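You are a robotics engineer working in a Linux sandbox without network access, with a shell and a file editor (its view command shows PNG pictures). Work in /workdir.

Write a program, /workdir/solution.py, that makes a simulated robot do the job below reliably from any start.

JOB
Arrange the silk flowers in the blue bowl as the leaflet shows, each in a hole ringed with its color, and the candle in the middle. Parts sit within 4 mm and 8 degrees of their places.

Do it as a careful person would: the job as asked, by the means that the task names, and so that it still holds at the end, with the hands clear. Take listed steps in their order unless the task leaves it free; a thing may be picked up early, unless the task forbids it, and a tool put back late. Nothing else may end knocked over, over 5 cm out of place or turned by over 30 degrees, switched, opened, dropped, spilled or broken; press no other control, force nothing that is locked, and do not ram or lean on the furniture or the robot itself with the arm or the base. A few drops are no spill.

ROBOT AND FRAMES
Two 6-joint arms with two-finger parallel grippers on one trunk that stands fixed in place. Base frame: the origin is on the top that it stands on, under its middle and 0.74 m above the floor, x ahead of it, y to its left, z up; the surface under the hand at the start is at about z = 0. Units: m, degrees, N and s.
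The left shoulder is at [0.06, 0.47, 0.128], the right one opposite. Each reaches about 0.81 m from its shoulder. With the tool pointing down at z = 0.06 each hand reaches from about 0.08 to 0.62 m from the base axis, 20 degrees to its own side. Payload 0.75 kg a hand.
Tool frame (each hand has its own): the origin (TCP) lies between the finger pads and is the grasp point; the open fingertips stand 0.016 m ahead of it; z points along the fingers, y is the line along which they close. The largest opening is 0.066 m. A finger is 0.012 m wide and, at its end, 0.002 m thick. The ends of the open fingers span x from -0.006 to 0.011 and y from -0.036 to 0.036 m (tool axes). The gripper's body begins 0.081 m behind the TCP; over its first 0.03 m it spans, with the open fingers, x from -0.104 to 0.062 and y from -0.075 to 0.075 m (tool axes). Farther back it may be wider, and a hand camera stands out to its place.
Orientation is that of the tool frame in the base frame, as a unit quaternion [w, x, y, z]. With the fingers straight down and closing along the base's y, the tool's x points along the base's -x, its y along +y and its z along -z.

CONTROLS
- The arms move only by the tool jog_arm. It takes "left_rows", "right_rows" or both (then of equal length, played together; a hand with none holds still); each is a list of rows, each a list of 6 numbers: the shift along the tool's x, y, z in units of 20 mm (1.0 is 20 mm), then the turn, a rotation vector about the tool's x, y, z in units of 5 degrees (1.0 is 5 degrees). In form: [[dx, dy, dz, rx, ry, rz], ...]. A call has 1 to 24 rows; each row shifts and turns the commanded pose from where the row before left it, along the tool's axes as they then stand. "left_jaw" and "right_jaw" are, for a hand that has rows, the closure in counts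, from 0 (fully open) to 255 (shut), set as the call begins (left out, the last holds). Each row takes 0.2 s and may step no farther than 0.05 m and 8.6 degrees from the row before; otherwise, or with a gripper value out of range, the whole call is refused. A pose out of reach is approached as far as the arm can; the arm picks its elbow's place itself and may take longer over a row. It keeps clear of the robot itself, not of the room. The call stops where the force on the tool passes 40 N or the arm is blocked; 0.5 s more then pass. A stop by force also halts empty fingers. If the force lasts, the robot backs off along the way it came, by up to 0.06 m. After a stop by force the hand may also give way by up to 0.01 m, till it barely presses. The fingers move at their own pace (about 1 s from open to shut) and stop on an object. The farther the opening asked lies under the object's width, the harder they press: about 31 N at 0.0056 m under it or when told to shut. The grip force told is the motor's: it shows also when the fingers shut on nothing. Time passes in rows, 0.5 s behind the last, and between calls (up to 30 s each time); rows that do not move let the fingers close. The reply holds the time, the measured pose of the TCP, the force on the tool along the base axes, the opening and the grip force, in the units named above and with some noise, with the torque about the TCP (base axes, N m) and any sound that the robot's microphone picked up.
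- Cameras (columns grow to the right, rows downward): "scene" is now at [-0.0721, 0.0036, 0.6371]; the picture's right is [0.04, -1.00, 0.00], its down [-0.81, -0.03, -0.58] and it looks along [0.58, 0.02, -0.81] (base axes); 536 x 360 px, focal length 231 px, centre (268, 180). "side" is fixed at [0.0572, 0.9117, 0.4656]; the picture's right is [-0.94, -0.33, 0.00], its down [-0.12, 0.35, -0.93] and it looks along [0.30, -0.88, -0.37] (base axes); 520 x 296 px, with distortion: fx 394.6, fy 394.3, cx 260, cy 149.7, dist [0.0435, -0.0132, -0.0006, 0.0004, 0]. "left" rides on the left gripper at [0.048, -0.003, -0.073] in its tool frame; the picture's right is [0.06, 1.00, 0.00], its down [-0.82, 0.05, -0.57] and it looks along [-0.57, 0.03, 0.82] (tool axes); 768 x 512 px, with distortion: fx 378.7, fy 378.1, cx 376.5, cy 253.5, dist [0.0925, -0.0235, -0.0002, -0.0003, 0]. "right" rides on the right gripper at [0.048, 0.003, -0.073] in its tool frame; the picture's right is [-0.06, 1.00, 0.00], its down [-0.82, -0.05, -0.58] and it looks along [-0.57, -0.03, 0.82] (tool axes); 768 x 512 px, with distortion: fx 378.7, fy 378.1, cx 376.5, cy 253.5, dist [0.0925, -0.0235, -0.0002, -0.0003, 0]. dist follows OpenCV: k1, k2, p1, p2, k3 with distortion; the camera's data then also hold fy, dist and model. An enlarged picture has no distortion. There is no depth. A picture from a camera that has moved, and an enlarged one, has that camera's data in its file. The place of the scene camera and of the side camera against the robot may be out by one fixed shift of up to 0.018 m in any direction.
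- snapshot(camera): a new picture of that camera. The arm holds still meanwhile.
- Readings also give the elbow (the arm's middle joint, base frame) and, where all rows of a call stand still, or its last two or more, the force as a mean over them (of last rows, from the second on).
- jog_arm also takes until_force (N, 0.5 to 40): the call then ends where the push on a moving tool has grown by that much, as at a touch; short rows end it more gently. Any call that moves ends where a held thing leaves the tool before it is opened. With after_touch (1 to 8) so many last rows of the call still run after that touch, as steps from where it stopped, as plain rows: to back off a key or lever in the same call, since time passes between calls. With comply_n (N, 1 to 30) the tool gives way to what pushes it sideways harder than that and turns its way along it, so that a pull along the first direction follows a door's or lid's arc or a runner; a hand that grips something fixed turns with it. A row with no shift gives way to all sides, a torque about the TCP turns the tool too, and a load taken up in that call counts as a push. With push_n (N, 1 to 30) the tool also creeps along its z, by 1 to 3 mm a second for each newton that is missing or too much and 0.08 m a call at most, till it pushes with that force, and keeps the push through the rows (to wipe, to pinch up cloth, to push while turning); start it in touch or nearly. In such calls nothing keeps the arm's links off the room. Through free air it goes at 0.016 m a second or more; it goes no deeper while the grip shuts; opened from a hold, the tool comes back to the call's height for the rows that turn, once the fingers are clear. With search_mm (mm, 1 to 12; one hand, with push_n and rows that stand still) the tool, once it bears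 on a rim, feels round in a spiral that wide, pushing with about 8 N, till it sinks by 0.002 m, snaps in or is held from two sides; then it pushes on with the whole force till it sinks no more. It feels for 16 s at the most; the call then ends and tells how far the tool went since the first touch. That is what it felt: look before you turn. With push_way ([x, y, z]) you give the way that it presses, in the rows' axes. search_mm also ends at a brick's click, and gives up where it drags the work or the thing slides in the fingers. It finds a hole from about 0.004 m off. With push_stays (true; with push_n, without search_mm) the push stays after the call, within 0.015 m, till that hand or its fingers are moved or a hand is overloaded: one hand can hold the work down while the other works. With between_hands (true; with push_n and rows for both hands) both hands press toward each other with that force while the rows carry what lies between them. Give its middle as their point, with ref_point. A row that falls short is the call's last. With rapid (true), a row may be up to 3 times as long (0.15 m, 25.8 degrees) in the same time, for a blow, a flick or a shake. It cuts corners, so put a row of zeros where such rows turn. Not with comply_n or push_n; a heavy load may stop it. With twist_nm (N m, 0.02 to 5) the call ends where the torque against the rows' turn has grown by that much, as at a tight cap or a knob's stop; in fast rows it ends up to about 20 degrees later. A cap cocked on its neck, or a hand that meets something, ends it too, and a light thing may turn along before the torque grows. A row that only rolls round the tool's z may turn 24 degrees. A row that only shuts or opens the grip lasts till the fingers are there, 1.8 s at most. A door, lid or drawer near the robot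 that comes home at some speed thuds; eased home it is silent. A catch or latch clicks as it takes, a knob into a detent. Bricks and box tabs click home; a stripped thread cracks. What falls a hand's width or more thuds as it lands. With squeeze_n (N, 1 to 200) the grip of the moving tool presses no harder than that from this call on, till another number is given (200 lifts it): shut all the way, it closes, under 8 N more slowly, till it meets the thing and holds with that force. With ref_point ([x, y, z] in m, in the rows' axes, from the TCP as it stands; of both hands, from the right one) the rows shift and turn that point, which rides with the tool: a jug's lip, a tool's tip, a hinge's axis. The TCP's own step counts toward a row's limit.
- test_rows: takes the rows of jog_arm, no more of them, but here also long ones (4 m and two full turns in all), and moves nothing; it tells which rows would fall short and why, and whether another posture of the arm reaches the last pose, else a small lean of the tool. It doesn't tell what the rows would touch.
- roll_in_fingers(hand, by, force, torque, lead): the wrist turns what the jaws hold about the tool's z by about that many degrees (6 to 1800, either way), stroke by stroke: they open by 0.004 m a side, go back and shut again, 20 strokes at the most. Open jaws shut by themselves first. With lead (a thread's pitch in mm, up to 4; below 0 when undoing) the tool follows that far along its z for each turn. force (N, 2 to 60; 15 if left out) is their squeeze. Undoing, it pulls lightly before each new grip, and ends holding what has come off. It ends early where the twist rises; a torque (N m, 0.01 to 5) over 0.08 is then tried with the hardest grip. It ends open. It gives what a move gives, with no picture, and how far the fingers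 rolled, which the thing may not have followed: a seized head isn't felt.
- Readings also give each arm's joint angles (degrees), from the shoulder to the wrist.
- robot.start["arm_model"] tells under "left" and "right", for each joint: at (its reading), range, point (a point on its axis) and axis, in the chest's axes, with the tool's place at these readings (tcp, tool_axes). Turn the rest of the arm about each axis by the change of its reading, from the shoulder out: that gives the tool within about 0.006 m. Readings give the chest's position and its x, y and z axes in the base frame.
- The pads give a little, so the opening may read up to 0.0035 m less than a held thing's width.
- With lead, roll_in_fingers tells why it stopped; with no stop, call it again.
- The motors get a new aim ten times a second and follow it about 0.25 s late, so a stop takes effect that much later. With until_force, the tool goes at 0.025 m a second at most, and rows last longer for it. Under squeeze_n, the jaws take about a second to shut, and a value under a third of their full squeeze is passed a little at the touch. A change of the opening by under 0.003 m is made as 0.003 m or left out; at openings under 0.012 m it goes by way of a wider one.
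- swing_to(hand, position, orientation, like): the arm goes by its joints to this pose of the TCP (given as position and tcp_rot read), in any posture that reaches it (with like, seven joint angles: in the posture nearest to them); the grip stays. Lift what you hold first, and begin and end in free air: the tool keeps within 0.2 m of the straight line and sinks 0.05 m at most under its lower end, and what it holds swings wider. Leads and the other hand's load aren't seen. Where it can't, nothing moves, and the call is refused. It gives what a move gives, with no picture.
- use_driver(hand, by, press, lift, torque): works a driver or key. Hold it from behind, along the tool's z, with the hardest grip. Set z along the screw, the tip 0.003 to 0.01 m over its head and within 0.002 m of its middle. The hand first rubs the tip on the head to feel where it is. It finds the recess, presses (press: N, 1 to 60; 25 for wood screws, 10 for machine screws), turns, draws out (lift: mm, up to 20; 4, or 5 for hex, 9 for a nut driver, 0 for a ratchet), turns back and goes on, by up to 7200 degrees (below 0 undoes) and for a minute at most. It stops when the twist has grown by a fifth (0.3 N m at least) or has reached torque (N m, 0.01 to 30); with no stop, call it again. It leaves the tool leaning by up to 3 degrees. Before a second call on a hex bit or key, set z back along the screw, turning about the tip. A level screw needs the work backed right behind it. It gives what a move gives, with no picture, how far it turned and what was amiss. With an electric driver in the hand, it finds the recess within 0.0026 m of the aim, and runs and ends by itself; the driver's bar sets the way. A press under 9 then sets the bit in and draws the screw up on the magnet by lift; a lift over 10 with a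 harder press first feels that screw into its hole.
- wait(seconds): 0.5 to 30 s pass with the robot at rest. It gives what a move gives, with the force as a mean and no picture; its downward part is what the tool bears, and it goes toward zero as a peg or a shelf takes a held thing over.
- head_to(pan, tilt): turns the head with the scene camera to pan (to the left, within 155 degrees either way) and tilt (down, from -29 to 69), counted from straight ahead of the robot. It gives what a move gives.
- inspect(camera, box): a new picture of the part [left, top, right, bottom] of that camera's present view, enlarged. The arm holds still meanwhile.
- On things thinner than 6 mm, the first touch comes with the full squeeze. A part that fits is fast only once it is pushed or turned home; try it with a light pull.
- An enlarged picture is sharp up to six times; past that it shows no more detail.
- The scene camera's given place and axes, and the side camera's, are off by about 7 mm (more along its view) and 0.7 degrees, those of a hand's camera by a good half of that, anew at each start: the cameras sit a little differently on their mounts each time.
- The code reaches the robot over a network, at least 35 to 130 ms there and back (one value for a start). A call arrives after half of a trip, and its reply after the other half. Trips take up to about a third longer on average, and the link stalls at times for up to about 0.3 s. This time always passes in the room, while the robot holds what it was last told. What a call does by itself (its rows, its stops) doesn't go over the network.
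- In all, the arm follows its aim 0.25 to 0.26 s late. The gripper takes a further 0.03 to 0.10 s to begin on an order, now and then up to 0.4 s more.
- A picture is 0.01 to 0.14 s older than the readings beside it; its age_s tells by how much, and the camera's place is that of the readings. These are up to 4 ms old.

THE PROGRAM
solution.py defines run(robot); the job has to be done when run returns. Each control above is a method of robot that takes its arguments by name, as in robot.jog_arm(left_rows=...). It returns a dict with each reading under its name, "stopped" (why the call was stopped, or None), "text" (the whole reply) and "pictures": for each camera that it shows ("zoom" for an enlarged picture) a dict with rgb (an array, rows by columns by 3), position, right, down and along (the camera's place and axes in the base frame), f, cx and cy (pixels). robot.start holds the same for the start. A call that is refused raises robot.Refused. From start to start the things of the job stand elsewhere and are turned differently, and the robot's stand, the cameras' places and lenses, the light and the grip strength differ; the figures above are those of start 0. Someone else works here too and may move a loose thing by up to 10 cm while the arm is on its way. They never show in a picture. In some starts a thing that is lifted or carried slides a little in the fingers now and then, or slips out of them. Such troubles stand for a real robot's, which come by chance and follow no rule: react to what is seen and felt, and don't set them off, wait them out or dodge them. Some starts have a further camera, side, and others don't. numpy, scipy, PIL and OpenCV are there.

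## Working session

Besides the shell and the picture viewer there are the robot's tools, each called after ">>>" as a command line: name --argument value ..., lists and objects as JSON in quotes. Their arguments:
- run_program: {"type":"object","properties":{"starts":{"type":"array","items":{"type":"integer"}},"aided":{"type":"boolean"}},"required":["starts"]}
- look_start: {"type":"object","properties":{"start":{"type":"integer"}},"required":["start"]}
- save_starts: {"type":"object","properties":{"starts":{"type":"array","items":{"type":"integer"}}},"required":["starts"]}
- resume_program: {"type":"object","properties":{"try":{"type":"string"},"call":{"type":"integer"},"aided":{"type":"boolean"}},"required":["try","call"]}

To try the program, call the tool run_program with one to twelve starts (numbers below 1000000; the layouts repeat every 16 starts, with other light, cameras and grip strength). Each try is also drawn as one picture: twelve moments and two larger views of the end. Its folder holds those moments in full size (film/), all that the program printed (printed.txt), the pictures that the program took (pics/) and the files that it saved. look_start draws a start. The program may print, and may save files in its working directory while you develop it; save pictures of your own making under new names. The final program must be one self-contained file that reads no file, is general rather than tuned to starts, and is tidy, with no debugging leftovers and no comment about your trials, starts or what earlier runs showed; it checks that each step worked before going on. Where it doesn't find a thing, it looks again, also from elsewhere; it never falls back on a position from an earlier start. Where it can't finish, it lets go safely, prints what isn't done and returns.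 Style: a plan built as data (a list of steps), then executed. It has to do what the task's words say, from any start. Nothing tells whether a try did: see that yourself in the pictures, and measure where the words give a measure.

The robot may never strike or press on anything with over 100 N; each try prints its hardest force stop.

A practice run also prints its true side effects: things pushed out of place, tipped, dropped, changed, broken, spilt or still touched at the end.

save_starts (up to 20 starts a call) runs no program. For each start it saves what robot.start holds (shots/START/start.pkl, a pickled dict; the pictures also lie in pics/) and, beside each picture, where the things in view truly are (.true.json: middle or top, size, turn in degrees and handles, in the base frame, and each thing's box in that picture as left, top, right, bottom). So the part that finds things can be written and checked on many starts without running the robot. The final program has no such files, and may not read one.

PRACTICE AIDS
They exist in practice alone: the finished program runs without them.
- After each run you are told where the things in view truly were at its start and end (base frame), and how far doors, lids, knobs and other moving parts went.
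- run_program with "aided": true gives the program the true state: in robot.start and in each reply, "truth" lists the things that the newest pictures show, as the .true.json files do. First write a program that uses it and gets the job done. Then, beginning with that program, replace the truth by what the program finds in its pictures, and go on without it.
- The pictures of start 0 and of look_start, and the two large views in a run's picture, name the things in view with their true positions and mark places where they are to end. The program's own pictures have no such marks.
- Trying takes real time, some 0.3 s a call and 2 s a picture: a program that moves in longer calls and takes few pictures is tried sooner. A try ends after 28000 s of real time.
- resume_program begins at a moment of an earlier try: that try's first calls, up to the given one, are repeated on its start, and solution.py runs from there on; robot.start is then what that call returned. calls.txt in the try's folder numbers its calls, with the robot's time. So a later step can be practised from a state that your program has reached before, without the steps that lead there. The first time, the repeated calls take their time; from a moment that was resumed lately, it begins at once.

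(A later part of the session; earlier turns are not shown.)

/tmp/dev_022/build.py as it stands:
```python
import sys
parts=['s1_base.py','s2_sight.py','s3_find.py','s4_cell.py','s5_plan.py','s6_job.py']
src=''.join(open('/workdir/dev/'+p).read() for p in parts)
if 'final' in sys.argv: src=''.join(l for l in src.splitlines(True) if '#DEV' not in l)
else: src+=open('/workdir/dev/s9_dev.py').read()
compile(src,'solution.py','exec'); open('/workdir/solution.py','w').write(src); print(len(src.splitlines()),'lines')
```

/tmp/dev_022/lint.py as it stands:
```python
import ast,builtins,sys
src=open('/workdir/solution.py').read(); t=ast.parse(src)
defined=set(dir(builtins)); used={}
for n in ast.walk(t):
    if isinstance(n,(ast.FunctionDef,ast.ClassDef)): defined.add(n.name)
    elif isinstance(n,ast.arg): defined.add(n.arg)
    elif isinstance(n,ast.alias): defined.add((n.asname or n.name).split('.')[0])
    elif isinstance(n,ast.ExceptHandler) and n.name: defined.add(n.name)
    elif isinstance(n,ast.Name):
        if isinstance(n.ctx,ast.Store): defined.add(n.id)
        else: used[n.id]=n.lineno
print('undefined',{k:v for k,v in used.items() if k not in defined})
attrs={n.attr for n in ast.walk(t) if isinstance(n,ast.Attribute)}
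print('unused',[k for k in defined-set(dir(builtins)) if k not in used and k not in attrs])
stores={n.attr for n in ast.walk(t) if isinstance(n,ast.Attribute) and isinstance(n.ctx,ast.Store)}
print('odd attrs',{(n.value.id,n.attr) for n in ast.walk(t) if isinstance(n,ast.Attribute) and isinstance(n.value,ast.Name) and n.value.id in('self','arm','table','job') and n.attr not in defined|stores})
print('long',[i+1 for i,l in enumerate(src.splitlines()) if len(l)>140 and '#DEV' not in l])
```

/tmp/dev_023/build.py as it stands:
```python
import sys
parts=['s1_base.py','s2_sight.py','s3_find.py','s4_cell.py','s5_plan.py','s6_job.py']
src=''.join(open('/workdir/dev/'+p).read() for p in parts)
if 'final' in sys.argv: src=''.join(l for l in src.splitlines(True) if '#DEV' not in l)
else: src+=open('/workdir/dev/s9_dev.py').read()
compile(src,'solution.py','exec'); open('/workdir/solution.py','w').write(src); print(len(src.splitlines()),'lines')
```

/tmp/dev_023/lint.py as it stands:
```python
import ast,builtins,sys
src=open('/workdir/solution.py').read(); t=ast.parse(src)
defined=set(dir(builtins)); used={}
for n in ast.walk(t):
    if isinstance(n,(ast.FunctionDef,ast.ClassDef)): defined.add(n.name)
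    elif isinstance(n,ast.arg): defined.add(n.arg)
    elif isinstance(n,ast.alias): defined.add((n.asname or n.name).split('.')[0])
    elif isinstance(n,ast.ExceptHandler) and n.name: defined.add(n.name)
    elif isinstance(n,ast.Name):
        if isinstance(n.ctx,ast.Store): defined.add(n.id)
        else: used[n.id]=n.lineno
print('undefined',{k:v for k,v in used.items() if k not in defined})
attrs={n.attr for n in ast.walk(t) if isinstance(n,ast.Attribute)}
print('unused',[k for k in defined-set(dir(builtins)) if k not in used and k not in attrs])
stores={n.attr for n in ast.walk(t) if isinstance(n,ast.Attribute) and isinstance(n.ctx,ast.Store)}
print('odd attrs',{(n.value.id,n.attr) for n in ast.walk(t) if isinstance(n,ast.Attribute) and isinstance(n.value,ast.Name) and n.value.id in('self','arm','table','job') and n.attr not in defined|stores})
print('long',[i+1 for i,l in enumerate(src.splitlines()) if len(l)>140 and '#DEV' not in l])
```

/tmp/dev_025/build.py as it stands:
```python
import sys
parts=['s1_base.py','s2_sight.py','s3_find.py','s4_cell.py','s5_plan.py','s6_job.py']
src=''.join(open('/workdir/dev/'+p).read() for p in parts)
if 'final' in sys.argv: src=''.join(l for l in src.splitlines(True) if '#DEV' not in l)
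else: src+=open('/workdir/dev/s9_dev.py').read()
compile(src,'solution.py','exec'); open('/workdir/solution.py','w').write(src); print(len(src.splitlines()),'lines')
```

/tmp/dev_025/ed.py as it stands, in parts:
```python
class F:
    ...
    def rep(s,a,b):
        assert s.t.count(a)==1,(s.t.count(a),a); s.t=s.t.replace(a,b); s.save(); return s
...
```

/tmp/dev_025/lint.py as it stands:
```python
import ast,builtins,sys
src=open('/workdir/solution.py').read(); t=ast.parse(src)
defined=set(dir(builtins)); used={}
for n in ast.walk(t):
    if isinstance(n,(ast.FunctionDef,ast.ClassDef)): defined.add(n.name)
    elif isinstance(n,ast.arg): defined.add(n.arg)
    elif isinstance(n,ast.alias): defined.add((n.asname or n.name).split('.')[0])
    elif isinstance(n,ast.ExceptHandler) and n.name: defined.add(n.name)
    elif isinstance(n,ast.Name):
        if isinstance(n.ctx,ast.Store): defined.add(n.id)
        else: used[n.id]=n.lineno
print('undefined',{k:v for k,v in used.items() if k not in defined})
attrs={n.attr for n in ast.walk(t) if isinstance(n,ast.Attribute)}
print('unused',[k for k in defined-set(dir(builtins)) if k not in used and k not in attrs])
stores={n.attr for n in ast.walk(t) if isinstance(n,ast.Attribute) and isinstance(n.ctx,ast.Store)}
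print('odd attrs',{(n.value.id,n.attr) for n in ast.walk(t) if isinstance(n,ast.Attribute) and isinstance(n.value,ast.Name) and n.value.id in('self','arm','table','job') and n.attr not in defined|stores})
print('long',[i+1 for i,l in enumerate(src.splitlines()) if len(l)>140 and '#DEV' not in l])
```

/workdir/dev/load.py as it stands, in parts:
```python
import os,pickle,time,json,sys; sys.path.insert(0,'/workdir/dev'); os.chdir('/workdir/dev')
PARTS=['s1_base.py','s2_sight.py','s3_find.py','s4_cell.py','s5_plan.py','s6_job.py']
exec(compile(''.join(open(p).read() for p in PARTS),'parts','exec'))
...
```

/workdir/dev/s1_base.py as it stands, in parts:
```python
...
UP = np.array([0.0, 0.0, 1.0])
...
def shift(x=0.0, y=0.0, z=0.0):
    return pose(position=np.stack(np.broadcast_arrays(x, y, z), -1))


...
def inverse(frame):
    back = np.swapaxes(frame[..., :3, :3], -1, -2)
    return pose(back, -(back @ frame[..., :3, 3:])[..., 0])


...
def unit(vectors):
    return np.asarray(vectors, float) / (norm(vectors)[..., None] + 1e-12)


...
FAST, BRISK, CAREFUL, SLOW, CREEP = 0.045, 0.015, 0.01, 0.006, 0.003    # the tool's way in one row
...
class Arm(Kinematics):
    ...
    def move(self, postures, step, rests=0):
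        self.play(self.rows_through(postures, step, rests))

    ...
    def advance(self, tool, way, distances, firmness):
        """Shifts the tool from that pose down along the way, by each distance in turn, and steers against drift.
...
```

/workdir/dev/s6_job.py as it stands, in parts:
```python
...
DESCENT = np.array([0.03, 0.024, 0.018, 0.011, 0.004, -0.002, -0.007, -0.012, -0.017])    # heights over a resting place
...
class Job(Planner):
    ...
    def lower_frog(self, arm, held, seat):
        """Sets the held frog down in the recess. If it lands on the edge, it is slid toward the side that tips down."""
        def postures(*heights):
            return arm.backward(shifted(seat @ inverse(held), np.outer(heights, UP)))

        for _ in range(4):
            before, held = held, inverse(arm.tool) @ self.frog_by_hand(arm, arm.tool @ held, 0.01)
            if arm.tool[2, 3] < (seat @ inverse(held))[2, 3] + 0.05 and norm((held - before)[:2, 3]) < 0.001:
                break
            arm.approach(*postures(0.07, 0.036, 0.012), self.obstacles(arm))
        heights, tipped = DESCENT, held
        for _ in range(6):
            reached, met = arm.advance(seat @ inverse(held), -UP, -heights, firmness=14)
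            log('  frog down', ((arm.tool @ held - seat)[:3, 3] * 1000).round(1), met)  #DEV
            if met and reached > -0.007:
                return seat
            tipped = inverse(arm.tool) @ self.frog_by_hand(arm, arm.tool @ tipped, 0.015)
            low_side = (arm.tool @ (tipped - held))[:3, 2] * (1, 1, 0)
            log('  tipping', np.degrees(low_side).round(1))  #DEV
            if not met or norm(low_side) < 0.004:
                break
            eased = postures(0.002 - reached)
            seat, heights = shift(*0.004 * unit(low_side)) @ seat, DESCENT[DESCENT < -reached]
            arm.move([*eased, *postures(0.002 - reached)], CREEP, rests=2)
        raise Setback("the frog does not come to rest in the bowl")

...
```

```bash
cd /workdir/dev; cat > /tmp/e.py <<'EOF'
from ed import F
f=F('s6_job.py')
f.rep("""        for _ in range(6):
            reached, met = arm.advance(seat @ inverse(held), -UP, -heights, firmness=14)""","""        for _ in range(4):
            reached, met = arm.advance(seat @ inverse(held), -UP, -heights, firmness=14)""")
f.rep("""            eased = postures(0.002 - reached)
            seat, heights = shift(*0.004 * unit(low_side)) @ seat, DESCENT[DESCENT < -reached]
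            arm.move([*eased, *postures(0.002 - reached)], CREEP, rests=2)
""","""            arm.move(postures(0.002 - reached), CREEP)
            seat, heights = shift(*0.003 * unit(low_side)) @ seat, DESCENT[DESCENT < -reached]
            arm.move(postures(0.002 - reached), CREEP)
""")
EOF
PYTHONPATH=. python /tmp/e.py; cat ed.py; sed -n 177,203p s6_job.py; cat s6_job.py
```

```text
class F:
    def __init__(s,p): s.p='/workdir/dev/'+p; s.t=open(s.p).read()
    def rep(s,a,b):
        assert s.t.count(a)==1,(s.t.count(a),a); s.t=s.t.replace(a,b); s.save(); return s
    def between(s,a,b,new):
        i=s.t.index(a); j=s.t.index(b,i) if b else len(s.t); s.t=s.t[:i]+new+s.t[j:]; s.save(); return s
    def save(s): open(s.p,'w').write(s.t)
    def lower_frog(self, arm, held, seat):
        """Sets the held frog down in the recess. If it lands on the edge, it is slid toward the side that tips down."""
        def postures(*heights):
            return arm.backward(shifted(seat @ inverse(held), np.outer(heights, UP)))

        for _ in range(4):
            before, held = held, inverse(arm.tool) @ self.frog_by_hand(arm, arm.tool @ held, 0.01)
            if arm.tool[2, 3] < (seat @ inverse(held))[2, 3] + 0.05 and norm((held - before)[:2, 3]) < 0.001:
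                break
            arm.approach(*postures(0.07, 0.036, 0.012), self.obstacles(arm))
        heights, tipped = DESCENT, held
        for _ in range(4):
            reached, met = arm.advance(seat @ inverse(held), -UP, -heights, firmness=14)
            log('  frog down', ((arm.tool @ held - seat)[:3, 3] * 1000).round(1), met)  #DEV
            if met and reached > -0.007:
                return seat
            tipped = inverse(arm.tool) @ self.frog_by_hand(arm, arm.tool @ tipped, 0.015)
            low_side = (arm.tool @ (tipped - held))[:3, 2] * (1, 1, 0)
            log('  tipping', np.degrees(low_side).round(1))  #DEV
            if not met or norm(low_side) < 0.004:
                break
            arm.move(postures(0.002 - reached), CREEP)
            seat, heights = shift(*0.003 * unit(low_side)) @ seat, DESCENT[DESCENT < -reached]
            arm.move(postures(0.002 - reached), CREEP)
        raise Setback("the frog does not come to rest in the bowl")

    def seat_frog(self):


# ---------------------------------------------------------------- the steps of the job

TRIES = 10
CUP_WIDTH = 0.0274    # opening that is read when the frog is held by its cup
FROG_BALLS = np.vstack([np.c_[circle(-0.015 * UP, 0.04), np.full(8, 0.02)], (0, 0, -0.012, 0.02)])
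DESCENT = np.array([0.03, 0.024, 0.018, 0.011, 0.004, -0.002, -0.007, -0.012, -0.017])    # heights over a resting place
CLOSING_IN = np.array([-0.016, -0.006, 0.0])                                            # along the tool, to a grip
ENTRY = np.array([-0.004, 0.0, 0.004, 0.008, 0.012, 0.017])                             # depths under a hole's mouth
HOMING = np.array([-0.006, -0.002, 0.001, 0.004, 0.007, 0.01, 0.013])                  # depths past its bottom
AIMS = 0.003 * np.vstack([np.zeros((2, 3)), direction(np.radians([0, 180, 90, 270]))])    # round a hole that is missed


def slipped(arm, held):
    """Whether the part's head is no longer between the fingers."""
    return arm.opening < held.kind.grip_width / 2


class Job(Planner):
    def __init__(self, robot):
        super().__init__(robot)
        self.put_back = None    # sets down what is held
        self.way_back = None    # the arm that is in a tight place, and the postures that take it out
        self.whim = 0.0         # after a setback, choices are shaken up by this much

    def carry_out(self, step):
        """Tries the step, looking anew after each setback. Tells whether it was done."""
        for attempt in range(TRIES):
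            self.whim = 0.15 * min(attempt, 4)
            try:
                log('STEP', step.name, attempt)  #DEV
                if attempt:
                    self.look_again(thorough=attempt % 2 == 0)
                step.action(self, *step.arguments)
                return True
            except (Setback, self.robot.Refused, ValueError, IndexError) as trouble:
                log_trouble(trouble)  #DEV
                print(f"{step.name}: {trouble}")
        return False

    # ------------------------------------------------------------ moves that all parts share

    def leave(self):
        if self.way_back:
            (arm, postures), self.way_back = self.way_back, None
            arm.send(arm.rows_through(postures, CAREFUL))

    def reach_over(self, arm, tool, opening):
        """Brings the open hand before the pose in which it will close."""
        arm.grip(opening)
        self.travel(arm, arm.backward(tool @ shift(z=-BACK_OFF[-1] - 0.01)))

    def close_on(self, arm, tool, width, name):
        postures = arm.backward(backed(tool, [0.05, 0.028, 0.0]))
        self.way_back = arm, postures[:1]
        arm.approach(*postures, self.obstacles(arm))
        reached, met = arm.advance(tool, tool[:3, 2], CLOSING_IN, firmness=12)
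        if not met and norm((arm.tool - tool)[:3, 3]) > 0.0022:
            reached, met = arm.advance(tool, tool[:3, 2], [0.0], firmness=8)
        if met and reached < -0.007:
            raise Setback(f"something keeps the fingers from the {name}")
        if met:
            arm.move(arm.backward(backed(tool, [0.001 - reached])), CREEP)
        log('  at grasp', ((inverse(tool) @ arm.tool)[:3, 3] * 1000).round(1), arm.force)  #DEV
        opening = arm.opening
        stopped = arm.grip(0)
        log('  grip', arm.opening, width)  #DEV
        if stopped or abs(arm.opening - width) > 0.003 + 0.25 * width:
            arm.grip(opening)
            raise Setback(f"the fingers did not close on the {name}")
        self.way_back = None

    def let_go(self, arm, opening):
        arm.grip(opening)
        arm.load = self.put_back = None
        self.way_back = arm, arm.backward(backed(arm.tool, BACK_OFF[1:]))
        self.leave()

    def lower_and_let_go(self, arm, tool, radius):
        self.travel(arm, arm.backward(shift(z=0.11) @ tool))
        arm.advance(tool, -UP, -np.r_[0.09, 0.07, 0.055, 0.04, DESCENT[:-2]], firmness=12)
        self.let_go(arm, min(FULL_OPENING, 2 * radius + 0.016))

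    def clear_hands(self):
        """Sets down what is still held, and parks the open hands."""
        self.leave()
        for arm in self.arms:
            if arm.load is not None:
                arm.send([STILL] * 5)
                if arm.opening > EMPTY:
                    self.put_back()
                arm.load = None
        for arm in self.arms:
            self.park(arm)
            arm.grip(FULL_OPENING)

    def look_again(self, thorough):
        self.clear_hands()
        self.look_over()
        if not self.table.frog_seated:
            self.survey(0)
            return
        self.review_holes()
        self.survey(4, (40, 90))
        if thorough:
            self.look_under_bowl()

    # ------------------------------------------------------------ getting ready

    def get_ready(self):
        for arm in self.arms:
            arm.grip(FULL_OPENING)
            arm.take_bearings()
            arm.move([PARKED], FAST)
        self.look_over()
        self.survey(0)

    def calibrate_first(self):
        self.calibrate_on_frog(6)
        self.look_over()
        self.survey(0)

    def calibrate_again(self):
        self.seat_frog()
        self.calibrate_on_frog(5)
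        self.look_over()
        self.survey(4)

    # ------------------------------------------------------------ the frog

    def frog_by_hand(self, arm, guess, reach):
        """The frog as the arm's own camera finds it from where it is."""
        frog, agreeing = fit_frog([sight_rings(self.hand_view(arm), guess, reach, 14)], guess, LOOSE_SPREAD / (1, 1, 7, 5, 5, 1))
        log('  frog by hand', agreeing, ((frog - guess)[:3, 3] * 1000).round(1), angle_between(frog[:3, 2], UP).round(1))  #DEV
        if agreeing < 3:
            raise Setback("the frog is not where it should be")
        return frog

    def find_seat(self, arm):
        """Where the middle of the frog's top belongs."""
        table = self.table
        if norm(table.frog[:2, 3] - table.bowl) < BOWL_RADIUS:
            return np.r_[table.bowl, SEATED_HEIGHT]
        views = self.two_views(arm, circle(np.r_[table.bowl, BOWL_HEIGHT], 0.06), (0.2, 0.28), (60, 90))
        recess, clarity = fit_recess(views, table.bowl)
        log('  recess', recess, clarity)  #DEV
        if clarity < 0.6:
            raise Setback("the bowl's recess is not to be seen")
        table.bowl = recess[:2]
        return recess + UP * (SEATED_HEIGHT - BOWL_HEIGHT)

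    def take_frog(self, arm, grasp):
        """Lifts the frog by its cup, and gives its frame in the tool's."""
        table = self.table
        self.reach_over(arm, table.frog @ grasp, 0.05)
        frog = self.frog_by_hand(arm, table.frog, 0.015)
        self.close_on(arm, frog @ grasp, CUP_WIDTH, "frog")
        held = inverse(arm.tool) @ frog
        table.frog, arm.load = None, np.c_[apply(held, FROG_BALLS[:, :3]), FROG_BALLS[:, 3]]
        self.put_back = lambda: self.lower_and_let_go(arm, self.plan_frog_aside(arm, held), CUP_RADIUS)
        arm.move(arm.backward(shifted(arm.tool, [0.04 * UP, 0.09 * UP])), CAREFUL)
        return held

    def check_bowl(self, arm, held):
        """Makes sure that the bowl is still under the held frog."""
        bowl = shift(*self.table.bowl)
        view = self.head_view(corners(bowl[:3, 3] + 0.05 * UP, (0.1, 0.1, 0.03)), frog_solids(arm.tool @ held))
        found, most = BOWL_OUTLINE.evidence([view], bowl, 0.009)
        log('  bowl under frog', found, most)  #DEV
        if found < 0.3 * most:
            self.park(arm)
            self.overview = self.head.snapshot(self.robot_blockers(self.head))
            self.find_empty_bowl()
            raise Setback("the bowl has been moved")

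    def lower_frog(self, arm, held, seat):
        """Sets the held frog down in the recess. If it lands on the edge, it is slid toward the side that tips down."""
        def postures(*heights):
            return arm.backward(shifted(seat @ inverse(held), np.outer(heights, UP)))

        for _ in range(4):
            before, held = held, inverse(arm.tool) @ self.frog_by_hand(arm, arm.tool @ held, 0.01)
            if arm.tool[2, 3] < (seat @ inverse(held))[2, 3] + 0.05 and norm((held - before)[:2, 3]) < 0.001:
                break
            arm.approach(*postures(0.07, 0.036, 0.012), self.obstacles(arm))
        heights, tipped = DESCENT, held
        for _ in range(4):
            reached, met = arm.advance(seat @ inverse(held), -UP, -heights, firmness=14)
            log('  frog down', ((arm.tool @ held - seat)[:3, 3] * 1000).round(1), met)  #DEV
            if met and reached > -0.007:
                return seat
            tipped = inverse(arm.tool) @ self.frog_by_hand(arm, arm.tool @ tipped, 0.015)
            low_side = (arm.tool @ (tipped - held))[:3, 2] * (1, 1, 0)
            log('  tipping', np.degrees(low_side).round(1))  #DEV
            if not met or norm(low_side) < 0.004:
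                break
            arm.move(postures(0.002 - reached), CREEP)
            seat, heights = shift(*0.003 * unit(low_side)) @ seat, DESCENT[DESCENT < -reached]
            arm.move(postures(0.002 - reached), CREEP)
        raise Setback("the frog does not come to rest in the bowl")

    def seat_frog(self):
        table = self.table
        if table.frog_seated:
            return
        arm, grasp, turn = self.plan_frog()
        seat = pose(rot_z(turn), self.find_seat(arm))
        held = self.take_frog(arm, grasp)
        over = arm.backward(shift(z=0.085) @ seat @ inverse(held))
        self.travel(arm, over)
        self.check_bowl(arm, held)
        self.way_back = arm, [over]
        table.frog = self.lower_frog(arm, held, seat)
        self.let_go(arm, 0.05)
        table.frog = self.frog_by_hand(arm, table.frog, 0.008)
        if not table.frog_seated:
            raise Setback("the frog does not sit flat in the bowl")

    # ------------------------------------------------------------ the flowers and the candle

    def next_errand(self, kind):
        """Chooses a part, looks at it from near by and plans for it as it is then found."""
        sticks = [stick for stick in self.table.loose if stick.kind is kind]
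        if not sticks:
            raise Setback(f"no loose {kind.name} is in sight")
        errand = self.plan_errand(sticks, self.whim)
        for _ in range(3):
            arm = errand.arm
            arm.grip(FULL_OPENING)
            errand = self.plan_errand([self.look_closely(arm, errand.stick)], self.whim, errand)
            if errand.arm is arm:
                break
        return errand

    def carry(self, arm, held, radius):
        arm.load = held.balls()
        self.put_back = lambda: self.lay_down(arm, held, radius)

    def take(self, errand):
        arm, hold, stick, table = errand.arm, errand.hold, errand.stick, self.table
        log('  errand', arm.name, 'lean', hold.lean, 'at', hold.at, 'hole', errand.hole and errand.hole.bearing, stick.head)  #DEV
        others = table.built_solids() + table.loose_solids(without=stick)
        self.reach_over(arm, errand.tool, best_opening(errand.tool, hold.radius, others))
        if self.missing(stick, *self.quick_looks(arm, stick)):
            raise Setback(f"the {stick.kind.name} has been moved")
        self.close_on(arm, errand.tool, hold.width, stick.kind.name)
        table.loose.remove(stick)
        self.carry(arm, hold.held(), hold.radius)
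        arm.move(arm.backward(shifted(errand.tool, way_out(stick, others))), CAREFUL)
        if arm.opening < EMPTY:
            raise Setback(f"the {stick.kind.name} did not stay in the fingers")

    def lay_down(self, arm, held, radius):
        tool = self.plan_lay_down(arm, held, radius)
        self.lower_and_let_go(arm, tool, radius)
        self.table.loose.append(held.moved(tool))

    def push_in(self, arm, held, hole, tool, aim):
        """Tries the part in the hole, aiming that far aside.

        Tells whether the hand is done with it, because it is home or has left the fingers; else it is taken out again.
        """
        mouth = self.table.frog @ hole.frame()
        axis, tool = mouth[:3, 2], shift(*mouth[:3, :3] @ aim) @ tool
        over, near, level, inside = arm.backward(shifted(tool, np.outer([OVER_MOUTH, 0.009, 0.0, -0.01], axis)))
        self.travel(arm, over)
        self.way_back = arm, [over]
        with suppress(Setback):
            arm.approach(over, near, inside, self.obstacles(arm))
            self.way_back = arm, [level, over]
            self.table.tried.add(hole)
            depth, met = arm.advance(tool, -axis, ENTRY, firmness=12)
            if not met:
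                depth, met = arm.advance(tool, -axis, hole.depth + HOMING, firmness=6.5)
            log('  pushed', round(depth * 1000, 1), met, arm.force, arm.opening)  #DEV
            if met and depth > hole.depth - 0.008:
                return True
        log('  NOT IN', arm.opening)  #DEV
        if slipped(arm, held):
            return True
        self.leave()
        return False

    def insert(self, errand):
        arm, hold, table, held = errand.arm, errand.hold, self.table, errand.hold.held()
        put = self.plan_put(arm, held, hold.radius, errand.hole)
        for aim in AIMS:
            held = self.measure_held(arm, hold, held, arm.backward(put.tool))
            self.carry(arm, held, hold.radius)
            if not self.track_frog():
                log('  LOST FROG')  #DEV
                self.look_over()
                continue
            hole, put = max(((hole, self.plan_put(arm, held, hold.radius, hole)) for hole in table.empty(held.kind)),
                            key=lambda pair: pair[1].score + 2 * (pair[0] is errand.hole))
            if np.isinf(put.score):
                raise Setback(f"the {held.kind.name} can't go into a hole as it is held")
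            if self.push_in(arm, held, hole, put.tool, aim):
                radius = held.kind.stem_radius if slipped(arm, held) else hold.radius
                opening = best_opening(arm.tool, radius, table.solids())
                table.filled.append(hole)
                self.let_go(arm, opening)
                return hole
        raise Setback(f"the {held.kind.name} does not go into its hole")

    def check_seated(self, arm, hole):
        stick = seated(hole, self.table.frog)
        if self.missing(stick, *self.quick_looks(arm, stick), lambda: self.two_views(arm, circle(stick.head, 0.02), (0.2, 0.3), (20, 60))):
            if self.track_frog():
                self.table.filled.remove(hole)
            raise Setback(f"the {hole.kind.name} does not stand in its hole")

    def set_parts(self, kind, count):
        """Sets parts of that kind until so many stand in the frog."""
        moves = 0
        while sum(hole.kind is kind for hole in self.table.filled) < count:
            errand = self.next_errand(kind)
            self.take(errand)
            if errand.hole:
                hole = self.insert(errand)
                log_seated(self, errand.arm, hole)  #DEV
                self.check_seated(errand.arm, hole)
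                continue
            self.put_back()
            moves += 1
            if moves > 3:
                raise Setback(f"the {kind.name} can't be brought to where it can go into a hole")

    def finish(self):
        """Checks all parts, sets again any that has come out, and takes the hands away."""
        for kind in KINDS:
            self.set_parts(kind, sum(hole.kind is kind for hole in HOLES))
        self.clear_hands()
        if not self.track_frog():
            raise Setback("the bowl has been moved")
        self.review_holes()
        self.clear_hands()
        if len(self.table.filled) < len(HOLES):
            raise Setback("a part has come out of its hole")


@dataclass(frozen=True)
class Step:
    name: str
    action: callable
    arguments: tuple = ()


PLAN = [
    Step("look over the table", Job.get_ready),
    Step("calibrate on the frog", Job.calibrate_first),
    Step("put the frog into the bowl", Job.seat_frog),
    Step("calibrate on the frog in the bowl and find the flowers", Job.calibrate_again),
    *[Step(f"set {kind.name} {number}", Job.set_parts, (kind, number)) for kind in (MUM, ROSE, TULIP) for number in (1, 2, 3)],
    Step("set the candle", Job.set_parts, (CANDLE, 1)),
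    Step("check the centerpiece and take the hands away", Job.finish),
]


def run(robot):
    job = Job(robot)
    watch(job)  #DEV
    for number, step in enumerate(PLAN):
        if not job.carry_out(step):
            with suppress(Setback, robot.Refused):
                job.clear_hands()
            print("Not done:", "; ".join(step.name for step in PLAN[number:]))
            return
    print("The centerpiece is done.")
```

```bash
cd /workdir/dev; python build.py; python lint.py; head -c 600 ../solution.py; wc -l ../solution.py; free -m; df -h /workdir | tail -1
```

```text
2282 lines
undefined {}
unused ['__getattr__', 'time', 'run', '_']
odd attrs set()
long [2260, 2277, 2282]
"""Builds the silk flower centerpiece: frog into the bowl, nine flowers into the frog, then the candle.

The arms and cameras are first calibrated on the frog's coloured rings.  Every flower is then found
in the pictures, taken by its head, measured in the hand and pushed into its hole along the hole's axis.
"""
from contextlib import suppress
from copy import copy
from dataclasses import dataclass, field, replace
from functools import cached_property
from itertools import product

import cv2
import numpy as np
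from scipy.ndimage import maximum_filter
from scipy.optimize import least_squares, 2282 ../solution.py
               total        used        free      shared  buff/cache   available
Mem:            3984         359        3635          13         228        3625
Swap:              0           0           0
/dev/vda        252G   13G   69G  16% /
```

>>> run_program --starts '[208,165,166,167,168,169,170,171]'

```text
start 208: the program ran to its end; ended at 1195 s after 668 calls; force stops 0; side effects: none; picture: runs/054_start208/film.png
truly, at the start (base frame, m): footed bowl middle [0.421, 0.144, 0.036], turned -83.0 degrees; flower frog middle [0.254, 0.382, 0.027], turned -116.0 degrees; white silk chrysanthemum middle [0.331, -0.287, 0.016], turned -130.0 degrees; red silk rose middle [0.256, -0.058, 0.013], turned -177.0 degrees; white silk chrysanthemum middle [0.519, 0.317, 0.016], turned -89.0 degrees; red silk rose middle [0.125, 0.104, 0.013], turned -104.0 degrees; white silk chrysanthemum middle [0.424, 0.289, 0.016], turned -112.0 degrees; red silk rose middle [0.504, -0.25, 0.013], turned 39.0 degrees; yellow silk tulip middle [0.521, -0.104, 0.011], turned -178.0 degrees; yellow silk tulip middle [0.418, -0.296, 0.011], turned 93.0 degrees; yellow silk tulip middle [0.234, -0.248, 0.011], turned -156.0 degrees; taper candle middle [0.434, 0.517, 0.102], turned -83.0 degrees; stem holder middle [0.31, -0.13, 0.018], turned -90.0 degrees; stem holder middle [0.42, -0.13, 0.018], turned -90.0 degrees; centerpiece leaflet middle [0.673, 0.18, 0.133], turned -87.0 degrees; stem holder middle [0.442, 0.45, 0.018], turned -83.0 degrees
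truly, at the end (base frame, m): footed bowl middle [0.421, 0.144, 0.036], turned -83.0 degrees; flower frog middle [0.422, 0.143, 0.074], turned -15.0 degrees; white silk chrysanthemum middle [0.379, 0.101, 0.105], turned 115.0 degrees; red silk rose middle [0.439, 0.085, 0.105], turned 2.0 degrees; white silk chrysanthemum middle [0.48, 0.128, 0.105], turned -98.0 degrees; red silk rose middle [0.364, 0.157, 0.106], turned -63.0 degrees; white silk chrysanthemum middle [0.406, 0.202, 0.105], turned 28.0 degrees; red silk rose middle [0.463, 0.185, 0.106], turned -159.0 degrees; yellow silk tulip middle [0.391, 0.173, 0.138], turned 101.0 degrees; yellow silk tulip middle [0.41, 0.102, 0.138], turned 173.0 degrees; yellow silk tulip middle [0.463, 0.156, 0.138], turned -29.0 degrees; taper candle middle [0.421, 0.143, 0.172], turned -71.0 degrees
set red rose 2: the fingers did not close on the red rose
The centerpiece is done.

start 165: the program ran to its end; ended at 1107 s after 598 calls; force stops 0; side effects: none; picture: runs/054_start165/film.png
truly, at the start (base frame, m): footed bowl middle [0.378, 0.119, 0.036], turned 95.0 degrees; flower frog middle [0.149, 0.276, 0.027], turned -115.0 degrees; white silk chrysanthemum middle [0.515, -0.152, 0.016], turned -108.0 degrees; red silk rose middle [0.222, -0.534, 0.014], turned -163.0 degrees; white silk chrysanthemum middle [0.373, 0.536, 0.016], turned -4.0 degrees; red silk rose middle [0.323, -0.403, 0.016], turned -70.0 degrees; white silk chrysanthemum middle [0.542, 0.342, 0.052], turned -46.0 degrees; red silk rose middle [0.188, -0.017, 0.013], turned 74.0 degrees; yellow silk tulip middle [0.416, -0.383, 0.011], turned 83.0 degrees; yellow silk tulip middle [0.306, -0.043, 0.011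], turned -141.0 degrees; yellow silk tulip middle [0.362, -0.461, 0.011], turned -91.0 degrees; taper candle middle [0.406, 0.464, 0.102], turned -70.0 degrees; stem holder middle [0.363, -0.258, 0.018], turned -84.0 degrees; stem holder middle [0.228, -0.222, 0.018], turned -96.0 degrees; stem holder middle [0.429, 0.4, 0.018], turned -70.0 degrees; centerpiece leaflet middle [0.64, 0.133, 0.133], turned -84.0 degrees
truly, at the end (base frame, m): footed bowl middle [0.378, 0.119, 0.036], turned 95.0 degrees; flower frog middle [0.378, 0.118, 0.074], turned -120.0 degrees; white silk chrysanthemum middle [0.348, 0.065, 0.105], turned 109.0 degrees; red silk rose middle [0.408, 0.066, 0.106], turned 153.0 degrees; white silk chrysanthemum middle [0.439, 0.118, 0.105], turned -48.0 degrees; red silk rose middle [0.41, 0.17, 0.105], turned -16.0 degrees; white silk chrysanthemum middle [0.348, 0.17, 0.105], turned -43.0 degrees; red silk rose middle [0.319, 0.116, 0.106], turned -57.0 degrees; yellow silk tulip middle [0.379, 0.074, 0.138], turned -165.0 degrees; yellow silk tulip middle [0.415, 0.14, 0.138], turned -16.0 degrees; yellow silk tulip middle [0.341, 0.14, 0.138], turned 46.0 degrees; taper candle middle [0.379, 0.118, 0.172], turned -124.0 degrees; stem holder middle [0.429, 0.4, 0.018], turned -69.0 degrees
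The centerpiece is done.

start 166: the program ran to its end; ended at 1071 s after 563 calls; force stops 0; side effects: none; picture: runs/054_start166/film.png
truly, at the start (base frame, m): footed bowl middle [0.238, 0.05, 0.036], turned 74.0 degrees; flower frog middle [0.24, 0.27, 0.027], turned -39.0 degrees; white silk chrysanthemum middle [0.278, -0.394, 0.016], turned -170.0 degrees; red silk rose middle [0.511, -0.106, 0.013], turned -162.0 degrees; white silk chrysanthemum middle [0.54, 0.347, 0.016], turned 90.0 degrees; red silk rose middle [0.135, -0.165, 0.013], turned -156.0 degrees; white silk chrysanthemum middle [0.273, 0.407, 0.016], turned -150.0 degrees; red silk rose middle [0.538, -0.029, 0.013], turned -156.0 degrees; yellow silk tulip middle [0.497, 0.118, 0.011], turned 132.0 degrees; yellow silk tulip middle [0.374, -0.39, 0.011], turned -49.0 degrees; yellow silk tulip middle [0.501, -0.263, 0.011], turned 142.0 degrees; taper candle middle [0.464, 0.437, 0.102], turned -77.0 degrees; stem holder middle [0.302, -0.22, 0.018], turned -92.0 degrees; stem holder middle [0.411, -0.223, 0.018], turned -92.0 degrees; centerpiece leaflet middle [0.669, 0.05, 0.133], turned -90.0 degrees; stem holder middle [0.48, 0.371, 0.018], turned -77.0 degrees
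truly, at the end (base frame, m): footed bowl middle [0.238, 0.05, 0.036], turned 74.0 degrees; flower frog middle [0.237, 0.051, 0.074], turned 75.0 degrees; white silk chrysanthemum middle [0.179, 0.034, 0.105], turned 119.0 degrees; red silk rose middle [0.297, 0.068, 0.105], turned 6.0 degrees; white silk chrysanthemum middle [0.28, 0.008, 0.105], turned -121.0 degrees; red silk rose middle [0.223, -0.007, 0.106], turned 53.0 degrees; white silk chrysanthemum middle [0.253, 0.109, 0.105], turned 27.0 degrees; red silk rose middle [0.197, 0.094, 0.106], turned -7.0 degrees; yellow silk tulip middle [0.207, 0.021, 0.138], turned 78.0 degrees; yellow silk tulip middle [0.228, 0.092, 0.138], turned 169.0 degrees; yellow silk tulip middle [0.278, 0.038, 0.138], turned -173.0 degrees; taper candle middle [0.237, 0.051, 0.172], turned -142.0 degrees
The centerpiece is done.

start 167: the program ran to its end; ended at 1178 s after 643 calls; force stops 0; side effects: none; picture: runs/054_start167/film.png
truly, at the start (base frame, m): footed bowl middle [0.282, 0.113, 0.036], turned 3.0 degrees; flower frog middle [0.096, 0.261, 0.027], turned 138.0 degrees; white silk chrysanthemum middle [0.393, -0.388, 0.016], turned -161.0 degrees; red silk rose middle [0.42, 0.063, 0.013], turned 1.0 degrees; white silk chrysanthemum middle [0.35, 0.552, 0.016], turned -9.0 degrees; red silk rose middle [0.558, -0.239, 0.013], turned -156.0 degrees; white silk chrysanthemum middle [0.371, 0.254, 0.016], turned 2.0 degrees; red silk rose middle [0.195, -0.039, 0.013], turned 120.0 degrees; yellow silk tulip middle [0.287, -0.487, 0.01], turned -173.0 degrees; yellow silk tulip middle [0.238, -0.318, 0.011], turned 42.0 degrees; yellow silk tulip middle [0.477, -0.35, 0.011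], turned -23.0 degrees; taper candle middle [0.383, 0.457, 0.102], turned -99.0 degrees; stem holder middle [0.352, -0.205, 0.018], turned -95.0 degrees; stem holder middle [0.462, -0.216, 0.018], turned -95.0 degrees; stem holder middle [0.372, 0.39, 0.018], turned -99.0 degrees; centerpiece leaflet middle [0.626, 0.1, 0.133], turned -91.0 degrees
truly, at the end (base frame, m): footed bowl middle [0.282, 0.113, 0.036], turned 3.0 degrees; flower frog middle [0.283, 0.112, 0.074], turned 132.0 degrees; white silk chrysanthemum middle [0.342, 0.124, 0.105], turned 55.0 degrees; red silk rose middle [0.299, 0.169, 0.106], turned -171.0 degrees; white silk chrysanthemum middle [0.264, 0.055, 0.105], turned -91.0 degrees; red silk rose middle [0.323, 0.069, 0.106], turned 84.0 degrees; white silk chrysanthemum middle [0.242, 0.157, 0.105], turned -166.0 degrees; red silk rose middle [0.225, 0.098, 0.106], turned -57.0 degrees; yellow silk tulip middle [0.242, 0.125, 0.138], turned -31.0 degrees; yellow silk tulip middle [0.315, 0.141, 0.138], turned -33.0 degrees; yellow silk tulip middle [0.291, 0.07, 0.138], turned -157.0 degrees; taper candle middle [0.283, 0.111, 0.172], turned 61.0 degrees; stem holder middle [0.371, 0.39, 0.018], turned -98.0 degrees
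set yellow tulip 3: the yellow tulip can't go into a hole as it is held
The centerpiece is done.

start 168: the program ran to its end; ended at 1058 s after 567 calls; force stops 0; side effects: none; picture: runs/054_start168/film.png
truly, at the start (base frame, m): footed bowl middle [0.227, 0.144, 0.036], turned -101.0 degrees; flower frog middle [0.257, 0.34, 0.027], turned -97.0 degrees; white silk chrysanthemum middle [0.457, -0.363, 0.016], turned 107.0 degrees; red silk rose middle [0.509, -0.102, 0.013], turned -32.0 degrees; white silk chrysanthemum middle [0.449, 0.466, 0.016], turned -137.0 degrees; red silk rose middle [0.167, -0.01, 0.013], turned -102.0 degrees; white silk chrysanthemum middle [0.385, 0.17, 0.016], turned 80.0 degrees; red silk rose middle [0.28, -0.372, 0.014], turned 123.0 degrees; yellow silk tulip middle [0.462, 0.135, 0.011], turned 168.0 degrees; yellow silk tulip middle [0.525, -0.245, 0.011], turned 162.0 degrees; yellow silk tulip middle [0.38, 0.111, 0.011], turned -44.0 degrees; taper candle middle [0.509, 0.446, 0.102], turned -108.0 degrees; stem holder middle [0.311, -0.147, 0.018], turned -90.0 degrees; stem holder middle [0.42, -0.13, 0.018], turned -90.0 degrees; stem holder middle [0.488, 0.381, 0.018], turned -108.0 degrees; centerpiece leaflet middle [0.666, 0.213, 0.133], turned -91.0 degrees
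truly, at the end (base frame, m): footed bowl middle [0.227, 0.144, 0.036], turned -101.0 degrees; flower frog middle [0.227, 0.143, 0.074], turned -119.0 degrees; white silk chrysanthemum middle [0.198, 0.091, 0.105], turned -7.0 degrees; red silk rose middle [0.257, 0.091, 0.106], turned 169.0 degrees; white silk chrysanthemum middle [0.196, 0.195, 0.105], turned -42.0 degrees; red silk rose middle [0.256, 0.195, 0.106], turned -154.0 degrees; white silk chrysanthemum middle [0.288, 0.144, 0.105], turned -131.0 degrees; red silk rose middle [0.166, 0.14, 0.105], turned -131.0 degrees; yellow silk tulip middle [0.227, 0.101, 0.138], turned -19.0 degrees; yellow silk tulip middle [0.189, 0.161, 0.138], turned -174.0 degrees; yellow silk tulip middle [0.263, 0.165, 0.138], turned 29.0 degrees; taper candle middle [0.227, 0.142, 0.172], turned 83.0 degrees
The centerpiece is done.

start 169: the program ran to its end; ended at 1181 s after 637 calls; force stops 0; side effects: none; picture: runs/054_start169/film.png
truly, at the start (base frame, m): footed bowl middle [0.375, 0.053, 0.036], turned -91.0 degrees; flower frog middle [0.197, 0.195, 0.027], turned -125.0 degrees; white silk chrysanthemum middle [0.144, -0.254, 0.016], turned -90.0 degrees; red silk rose middle [0.619, -0.313, 0.013], turned 158.0 degrees; white silk chrysanthemum middle [0.505, 0.037, 0.016], turned 95.0 degrees; red silk rose middle [0.193, -0.009, 0.013], turned -77.0 degrees; white silk chrysanthemum middle [0.333, 0.346, 0.016], turned 79.0 degrees; red silk rose middle [0.212, -0.366, 0.013], turned 119.0 degrees; yellow silk tulip middle [0.526, 0.14, 0.011], turned 12.0 degrees; yellow silk tulip middle [0.267, 0.041, 0.011], turned 10.0 degrees; yellow silk tulip middle [0.502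, -0.296, 0.011], turned 11.0 degrees; taper candle middle [0.436, 0.445, 0.102], turned -90.0 degrees; stem holder middle [0.31, -0.23, 0.018], turned -90.0 degrees; stem holder middle [0.42, -0.23, 0.018], turned -90.0 degrees; stem holder middle [0.437, 0.377, 0.018], turned -90.0 degrees
truly, at the end (base frame, m): footed bowl middle [0.375, 0.053, 0.036], turned -91.0 degrees; flower frog middle [0.376, 0.052, 0.074], turned -31.0 degrees; white silk chrysanthemum middle [0.427, 0.021, 0.105], turned 83.0 degrees; red silk rose middle [0.376, -0.008, 0.106], turned 41.0 degrees; white silk chrysanthemum middle [0.376, 0.112, 0.105], turned -107.0 degrees; red silk rose middle [0.324, 0.081, 0.106], turned -77.0 degrees; white silk chrysanthemum middle [0.323, 0.023, 0.105], turned -142.0 degrees; red silk rose middle [0.427, 0.08, 0.106], turned -150.0 degrees; yellow silk tulip middle [0.419, 0.053, 0.138], turned -45.0 degrees; yellow silk tulip middle [0.353, 0.089, 0.138], turned 45.0 degrees; yellow silk tulip middle [0.354, 0.014, 0.138], turned -167.0 degrees; taper candle middle [0.375, 0.052, 0.172], turned -118.0 degrees
The centerpiece is done.

start 170: the program ran to its end; ended at 1068 s after 587 calls; force stops 0; side effects: none; picture: runs/054_start170/film.png
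truly, at the start (base frame, m): footed bowl middle [0.423, 0.072, 0.036], turned 13.0 degrees; flower frog middle [0.19, 0.105, 0.027], turned 63.0 degrees; white silk chrysanthemum middle [0.355, -0.45, 0.016], turned 36.0 degrees; red silk rose middle [0.522, -0.256, 0.013], turned -114.0 degrees; white silk chrysanthemum middle [0.241, 0.329, 0.016], turned -12.0 degrees; red silk rose middle [0.137, -0.027, 0.013], turned 62.0 degrees; white silk chrysanthemum middle [0.348, 0.279, 0.016], turned -101.0 degrees; red silk rose middle [0.277, -0.232, 0.032], turned 71.0 degrees; yellow silk tulip middle [0.188, -0.096, 0.011], turned 45.0 degrees; yellow silk tulip middle [0.466, -0.085, 0.011], turned -101.0 degrees; yellow silk tulip middle [0.474, -0.383, 0.011], turned 156.0 degrees; taper candle middle [0.443, 0.417, 0.102], turned -91.0 degrees; stem holder middle [0.324, -0.258, 0.018], turned -94.0 degrees; stem holder middle [0.434, -0.265, 0.018], turned -94.0 degrees; stem holder middle [0.442, 0.349, 0.018], turned -91.0 degrees; centerpiece leaflet middle [0.677, 0.121, 0.133], turned -91.0 degrees
truly, at the end (base frame, m): footed bowl middle [0.423, 0.072, 0.036], turned 13.0 degrees; flower frog middle [0.424, 0.072, 0.074], turned -15.0 degrees; white silk chrysanthemum middle [0.482, 0.057, 0.105], turned 15.0 degrees; red silk rose middle [0.367, 0.087, 0.106], turned -32.0 degrees; white silk chrysanthemum middle [0.408, 0.13, 0.105], turned -58.0 degrees; red silk rose middle [0.468, 0.113, 0.105], turned -58.0 degrees; white silk chrysanthemum middle [0.381, 0.03, 0.105], turned -46.0 degrees; red silk rose middle [0.438, 0.013, 0.106], turned 153.0 degrees; yellow silk tulip middle [0.393, 0.1, 0.138], turned 127.0 degrees; yellow silk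 tulip middle [0.466, 0.083, 0.138], turned -60.0 degrees; yellow silk tulip middle [0.413, 0.03, 0.138], turned 180.0 degrees; taper candle middle [0.423, 0.072, 0.172], turned -93.0 degrees
The centerpiece is done.

start 171: the program ran to its end; ended at 1085 s after 605 calls; force stops 0; side effects: none; picture: runs/054_start171/film.png
truly, at the start (base frame, m): footed bowl middle [0.402, 0.07, 0.036], turned 89.0 degrees; flower frog middle [0.158, 0.235, 0.027], turned 157.0 degrees; white silk chrysanthemum middle [0.166, -0.145, 0.016], turned 71.0 degrees; red silk rose middle [0.248, 0.033, 0.013], turned 155.0 degrees; white silk chrysanthemum middle [0.25, 0.592, 0.016], turned -11.0 degrees; red silk rose middle [0.267, -0.359, 0.013], turned -97.0 degrees; white silk chrysanthemum middle [0.47, 0.37, 0.016], turned -98.0 degrees; red silk rose middle [0.461, -0.255, 0.013], turned -140.0 degrees; yellow silk tulip middle [0.206, -0.345, 0.011], turned -179.0 degrees; yellow silk tulip middle [0.348, -0.357, 0.011], turned 81.0 degrees; yellow silk tulip middle [0.465, -0.146, 0.011], turned 48.0 degrees; taper candle middle [0.326, 0.523, 0.102], turned -80.0 degrees; stem holder middle [0.377, -0.2, 0.018], turned -89.0 degrees; stem holder middle [0.267, -0.202, 0.018], turned -89.0 degrees; centerpiece leaflet middle [0.62, 0.085, 0.133], turned -89.0 degrees; stem holder middle [0.338, 0.456, 0.018], turned -80.0 degrees
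truly, at the end (base frame, m): footed bowl middle [0.402, 0.07, 0.036], turned 89.0 degrees; flower frog middle [0.402, 0.07, 0.074], turned -134.0 degrees; white silk chrysanthemum middle [0.386, 0.129, 0.105], turned -57.0 degrees; red silk rose middle [0.443, 0.113, 0.106], turned -151.0 degrees; white silk chrysanthemum middle [0.36, 0.027, 0.105], turned -95.0 degrees; red silk rose middle [0.345, 0.085, 0.106], turned -73.0 degrees; white silk chrysanthemum middle [0.461, 0.055, 0.105], turned -91.0 degrees; red silk rose middle [0.42, 0.013, 0.106], turned 58.0 degrees; yellow silk tulip middle [0.444, 0.083, 0.138], turned -57.0 degrees; yellow silk tulip middle [0.392, 0.028, 0.138], turned -178.0 degrees; yellow silk tulip middle [0.37, 0.099, 0.138], turned 123.0 degrees; taper candle middle [0.402, 0.07, 0.172], turned 134.0 degrees; stem holder middle [0.337, 0.456, 0.018], turned -80.0 degrees
The centerpiece is done.
```

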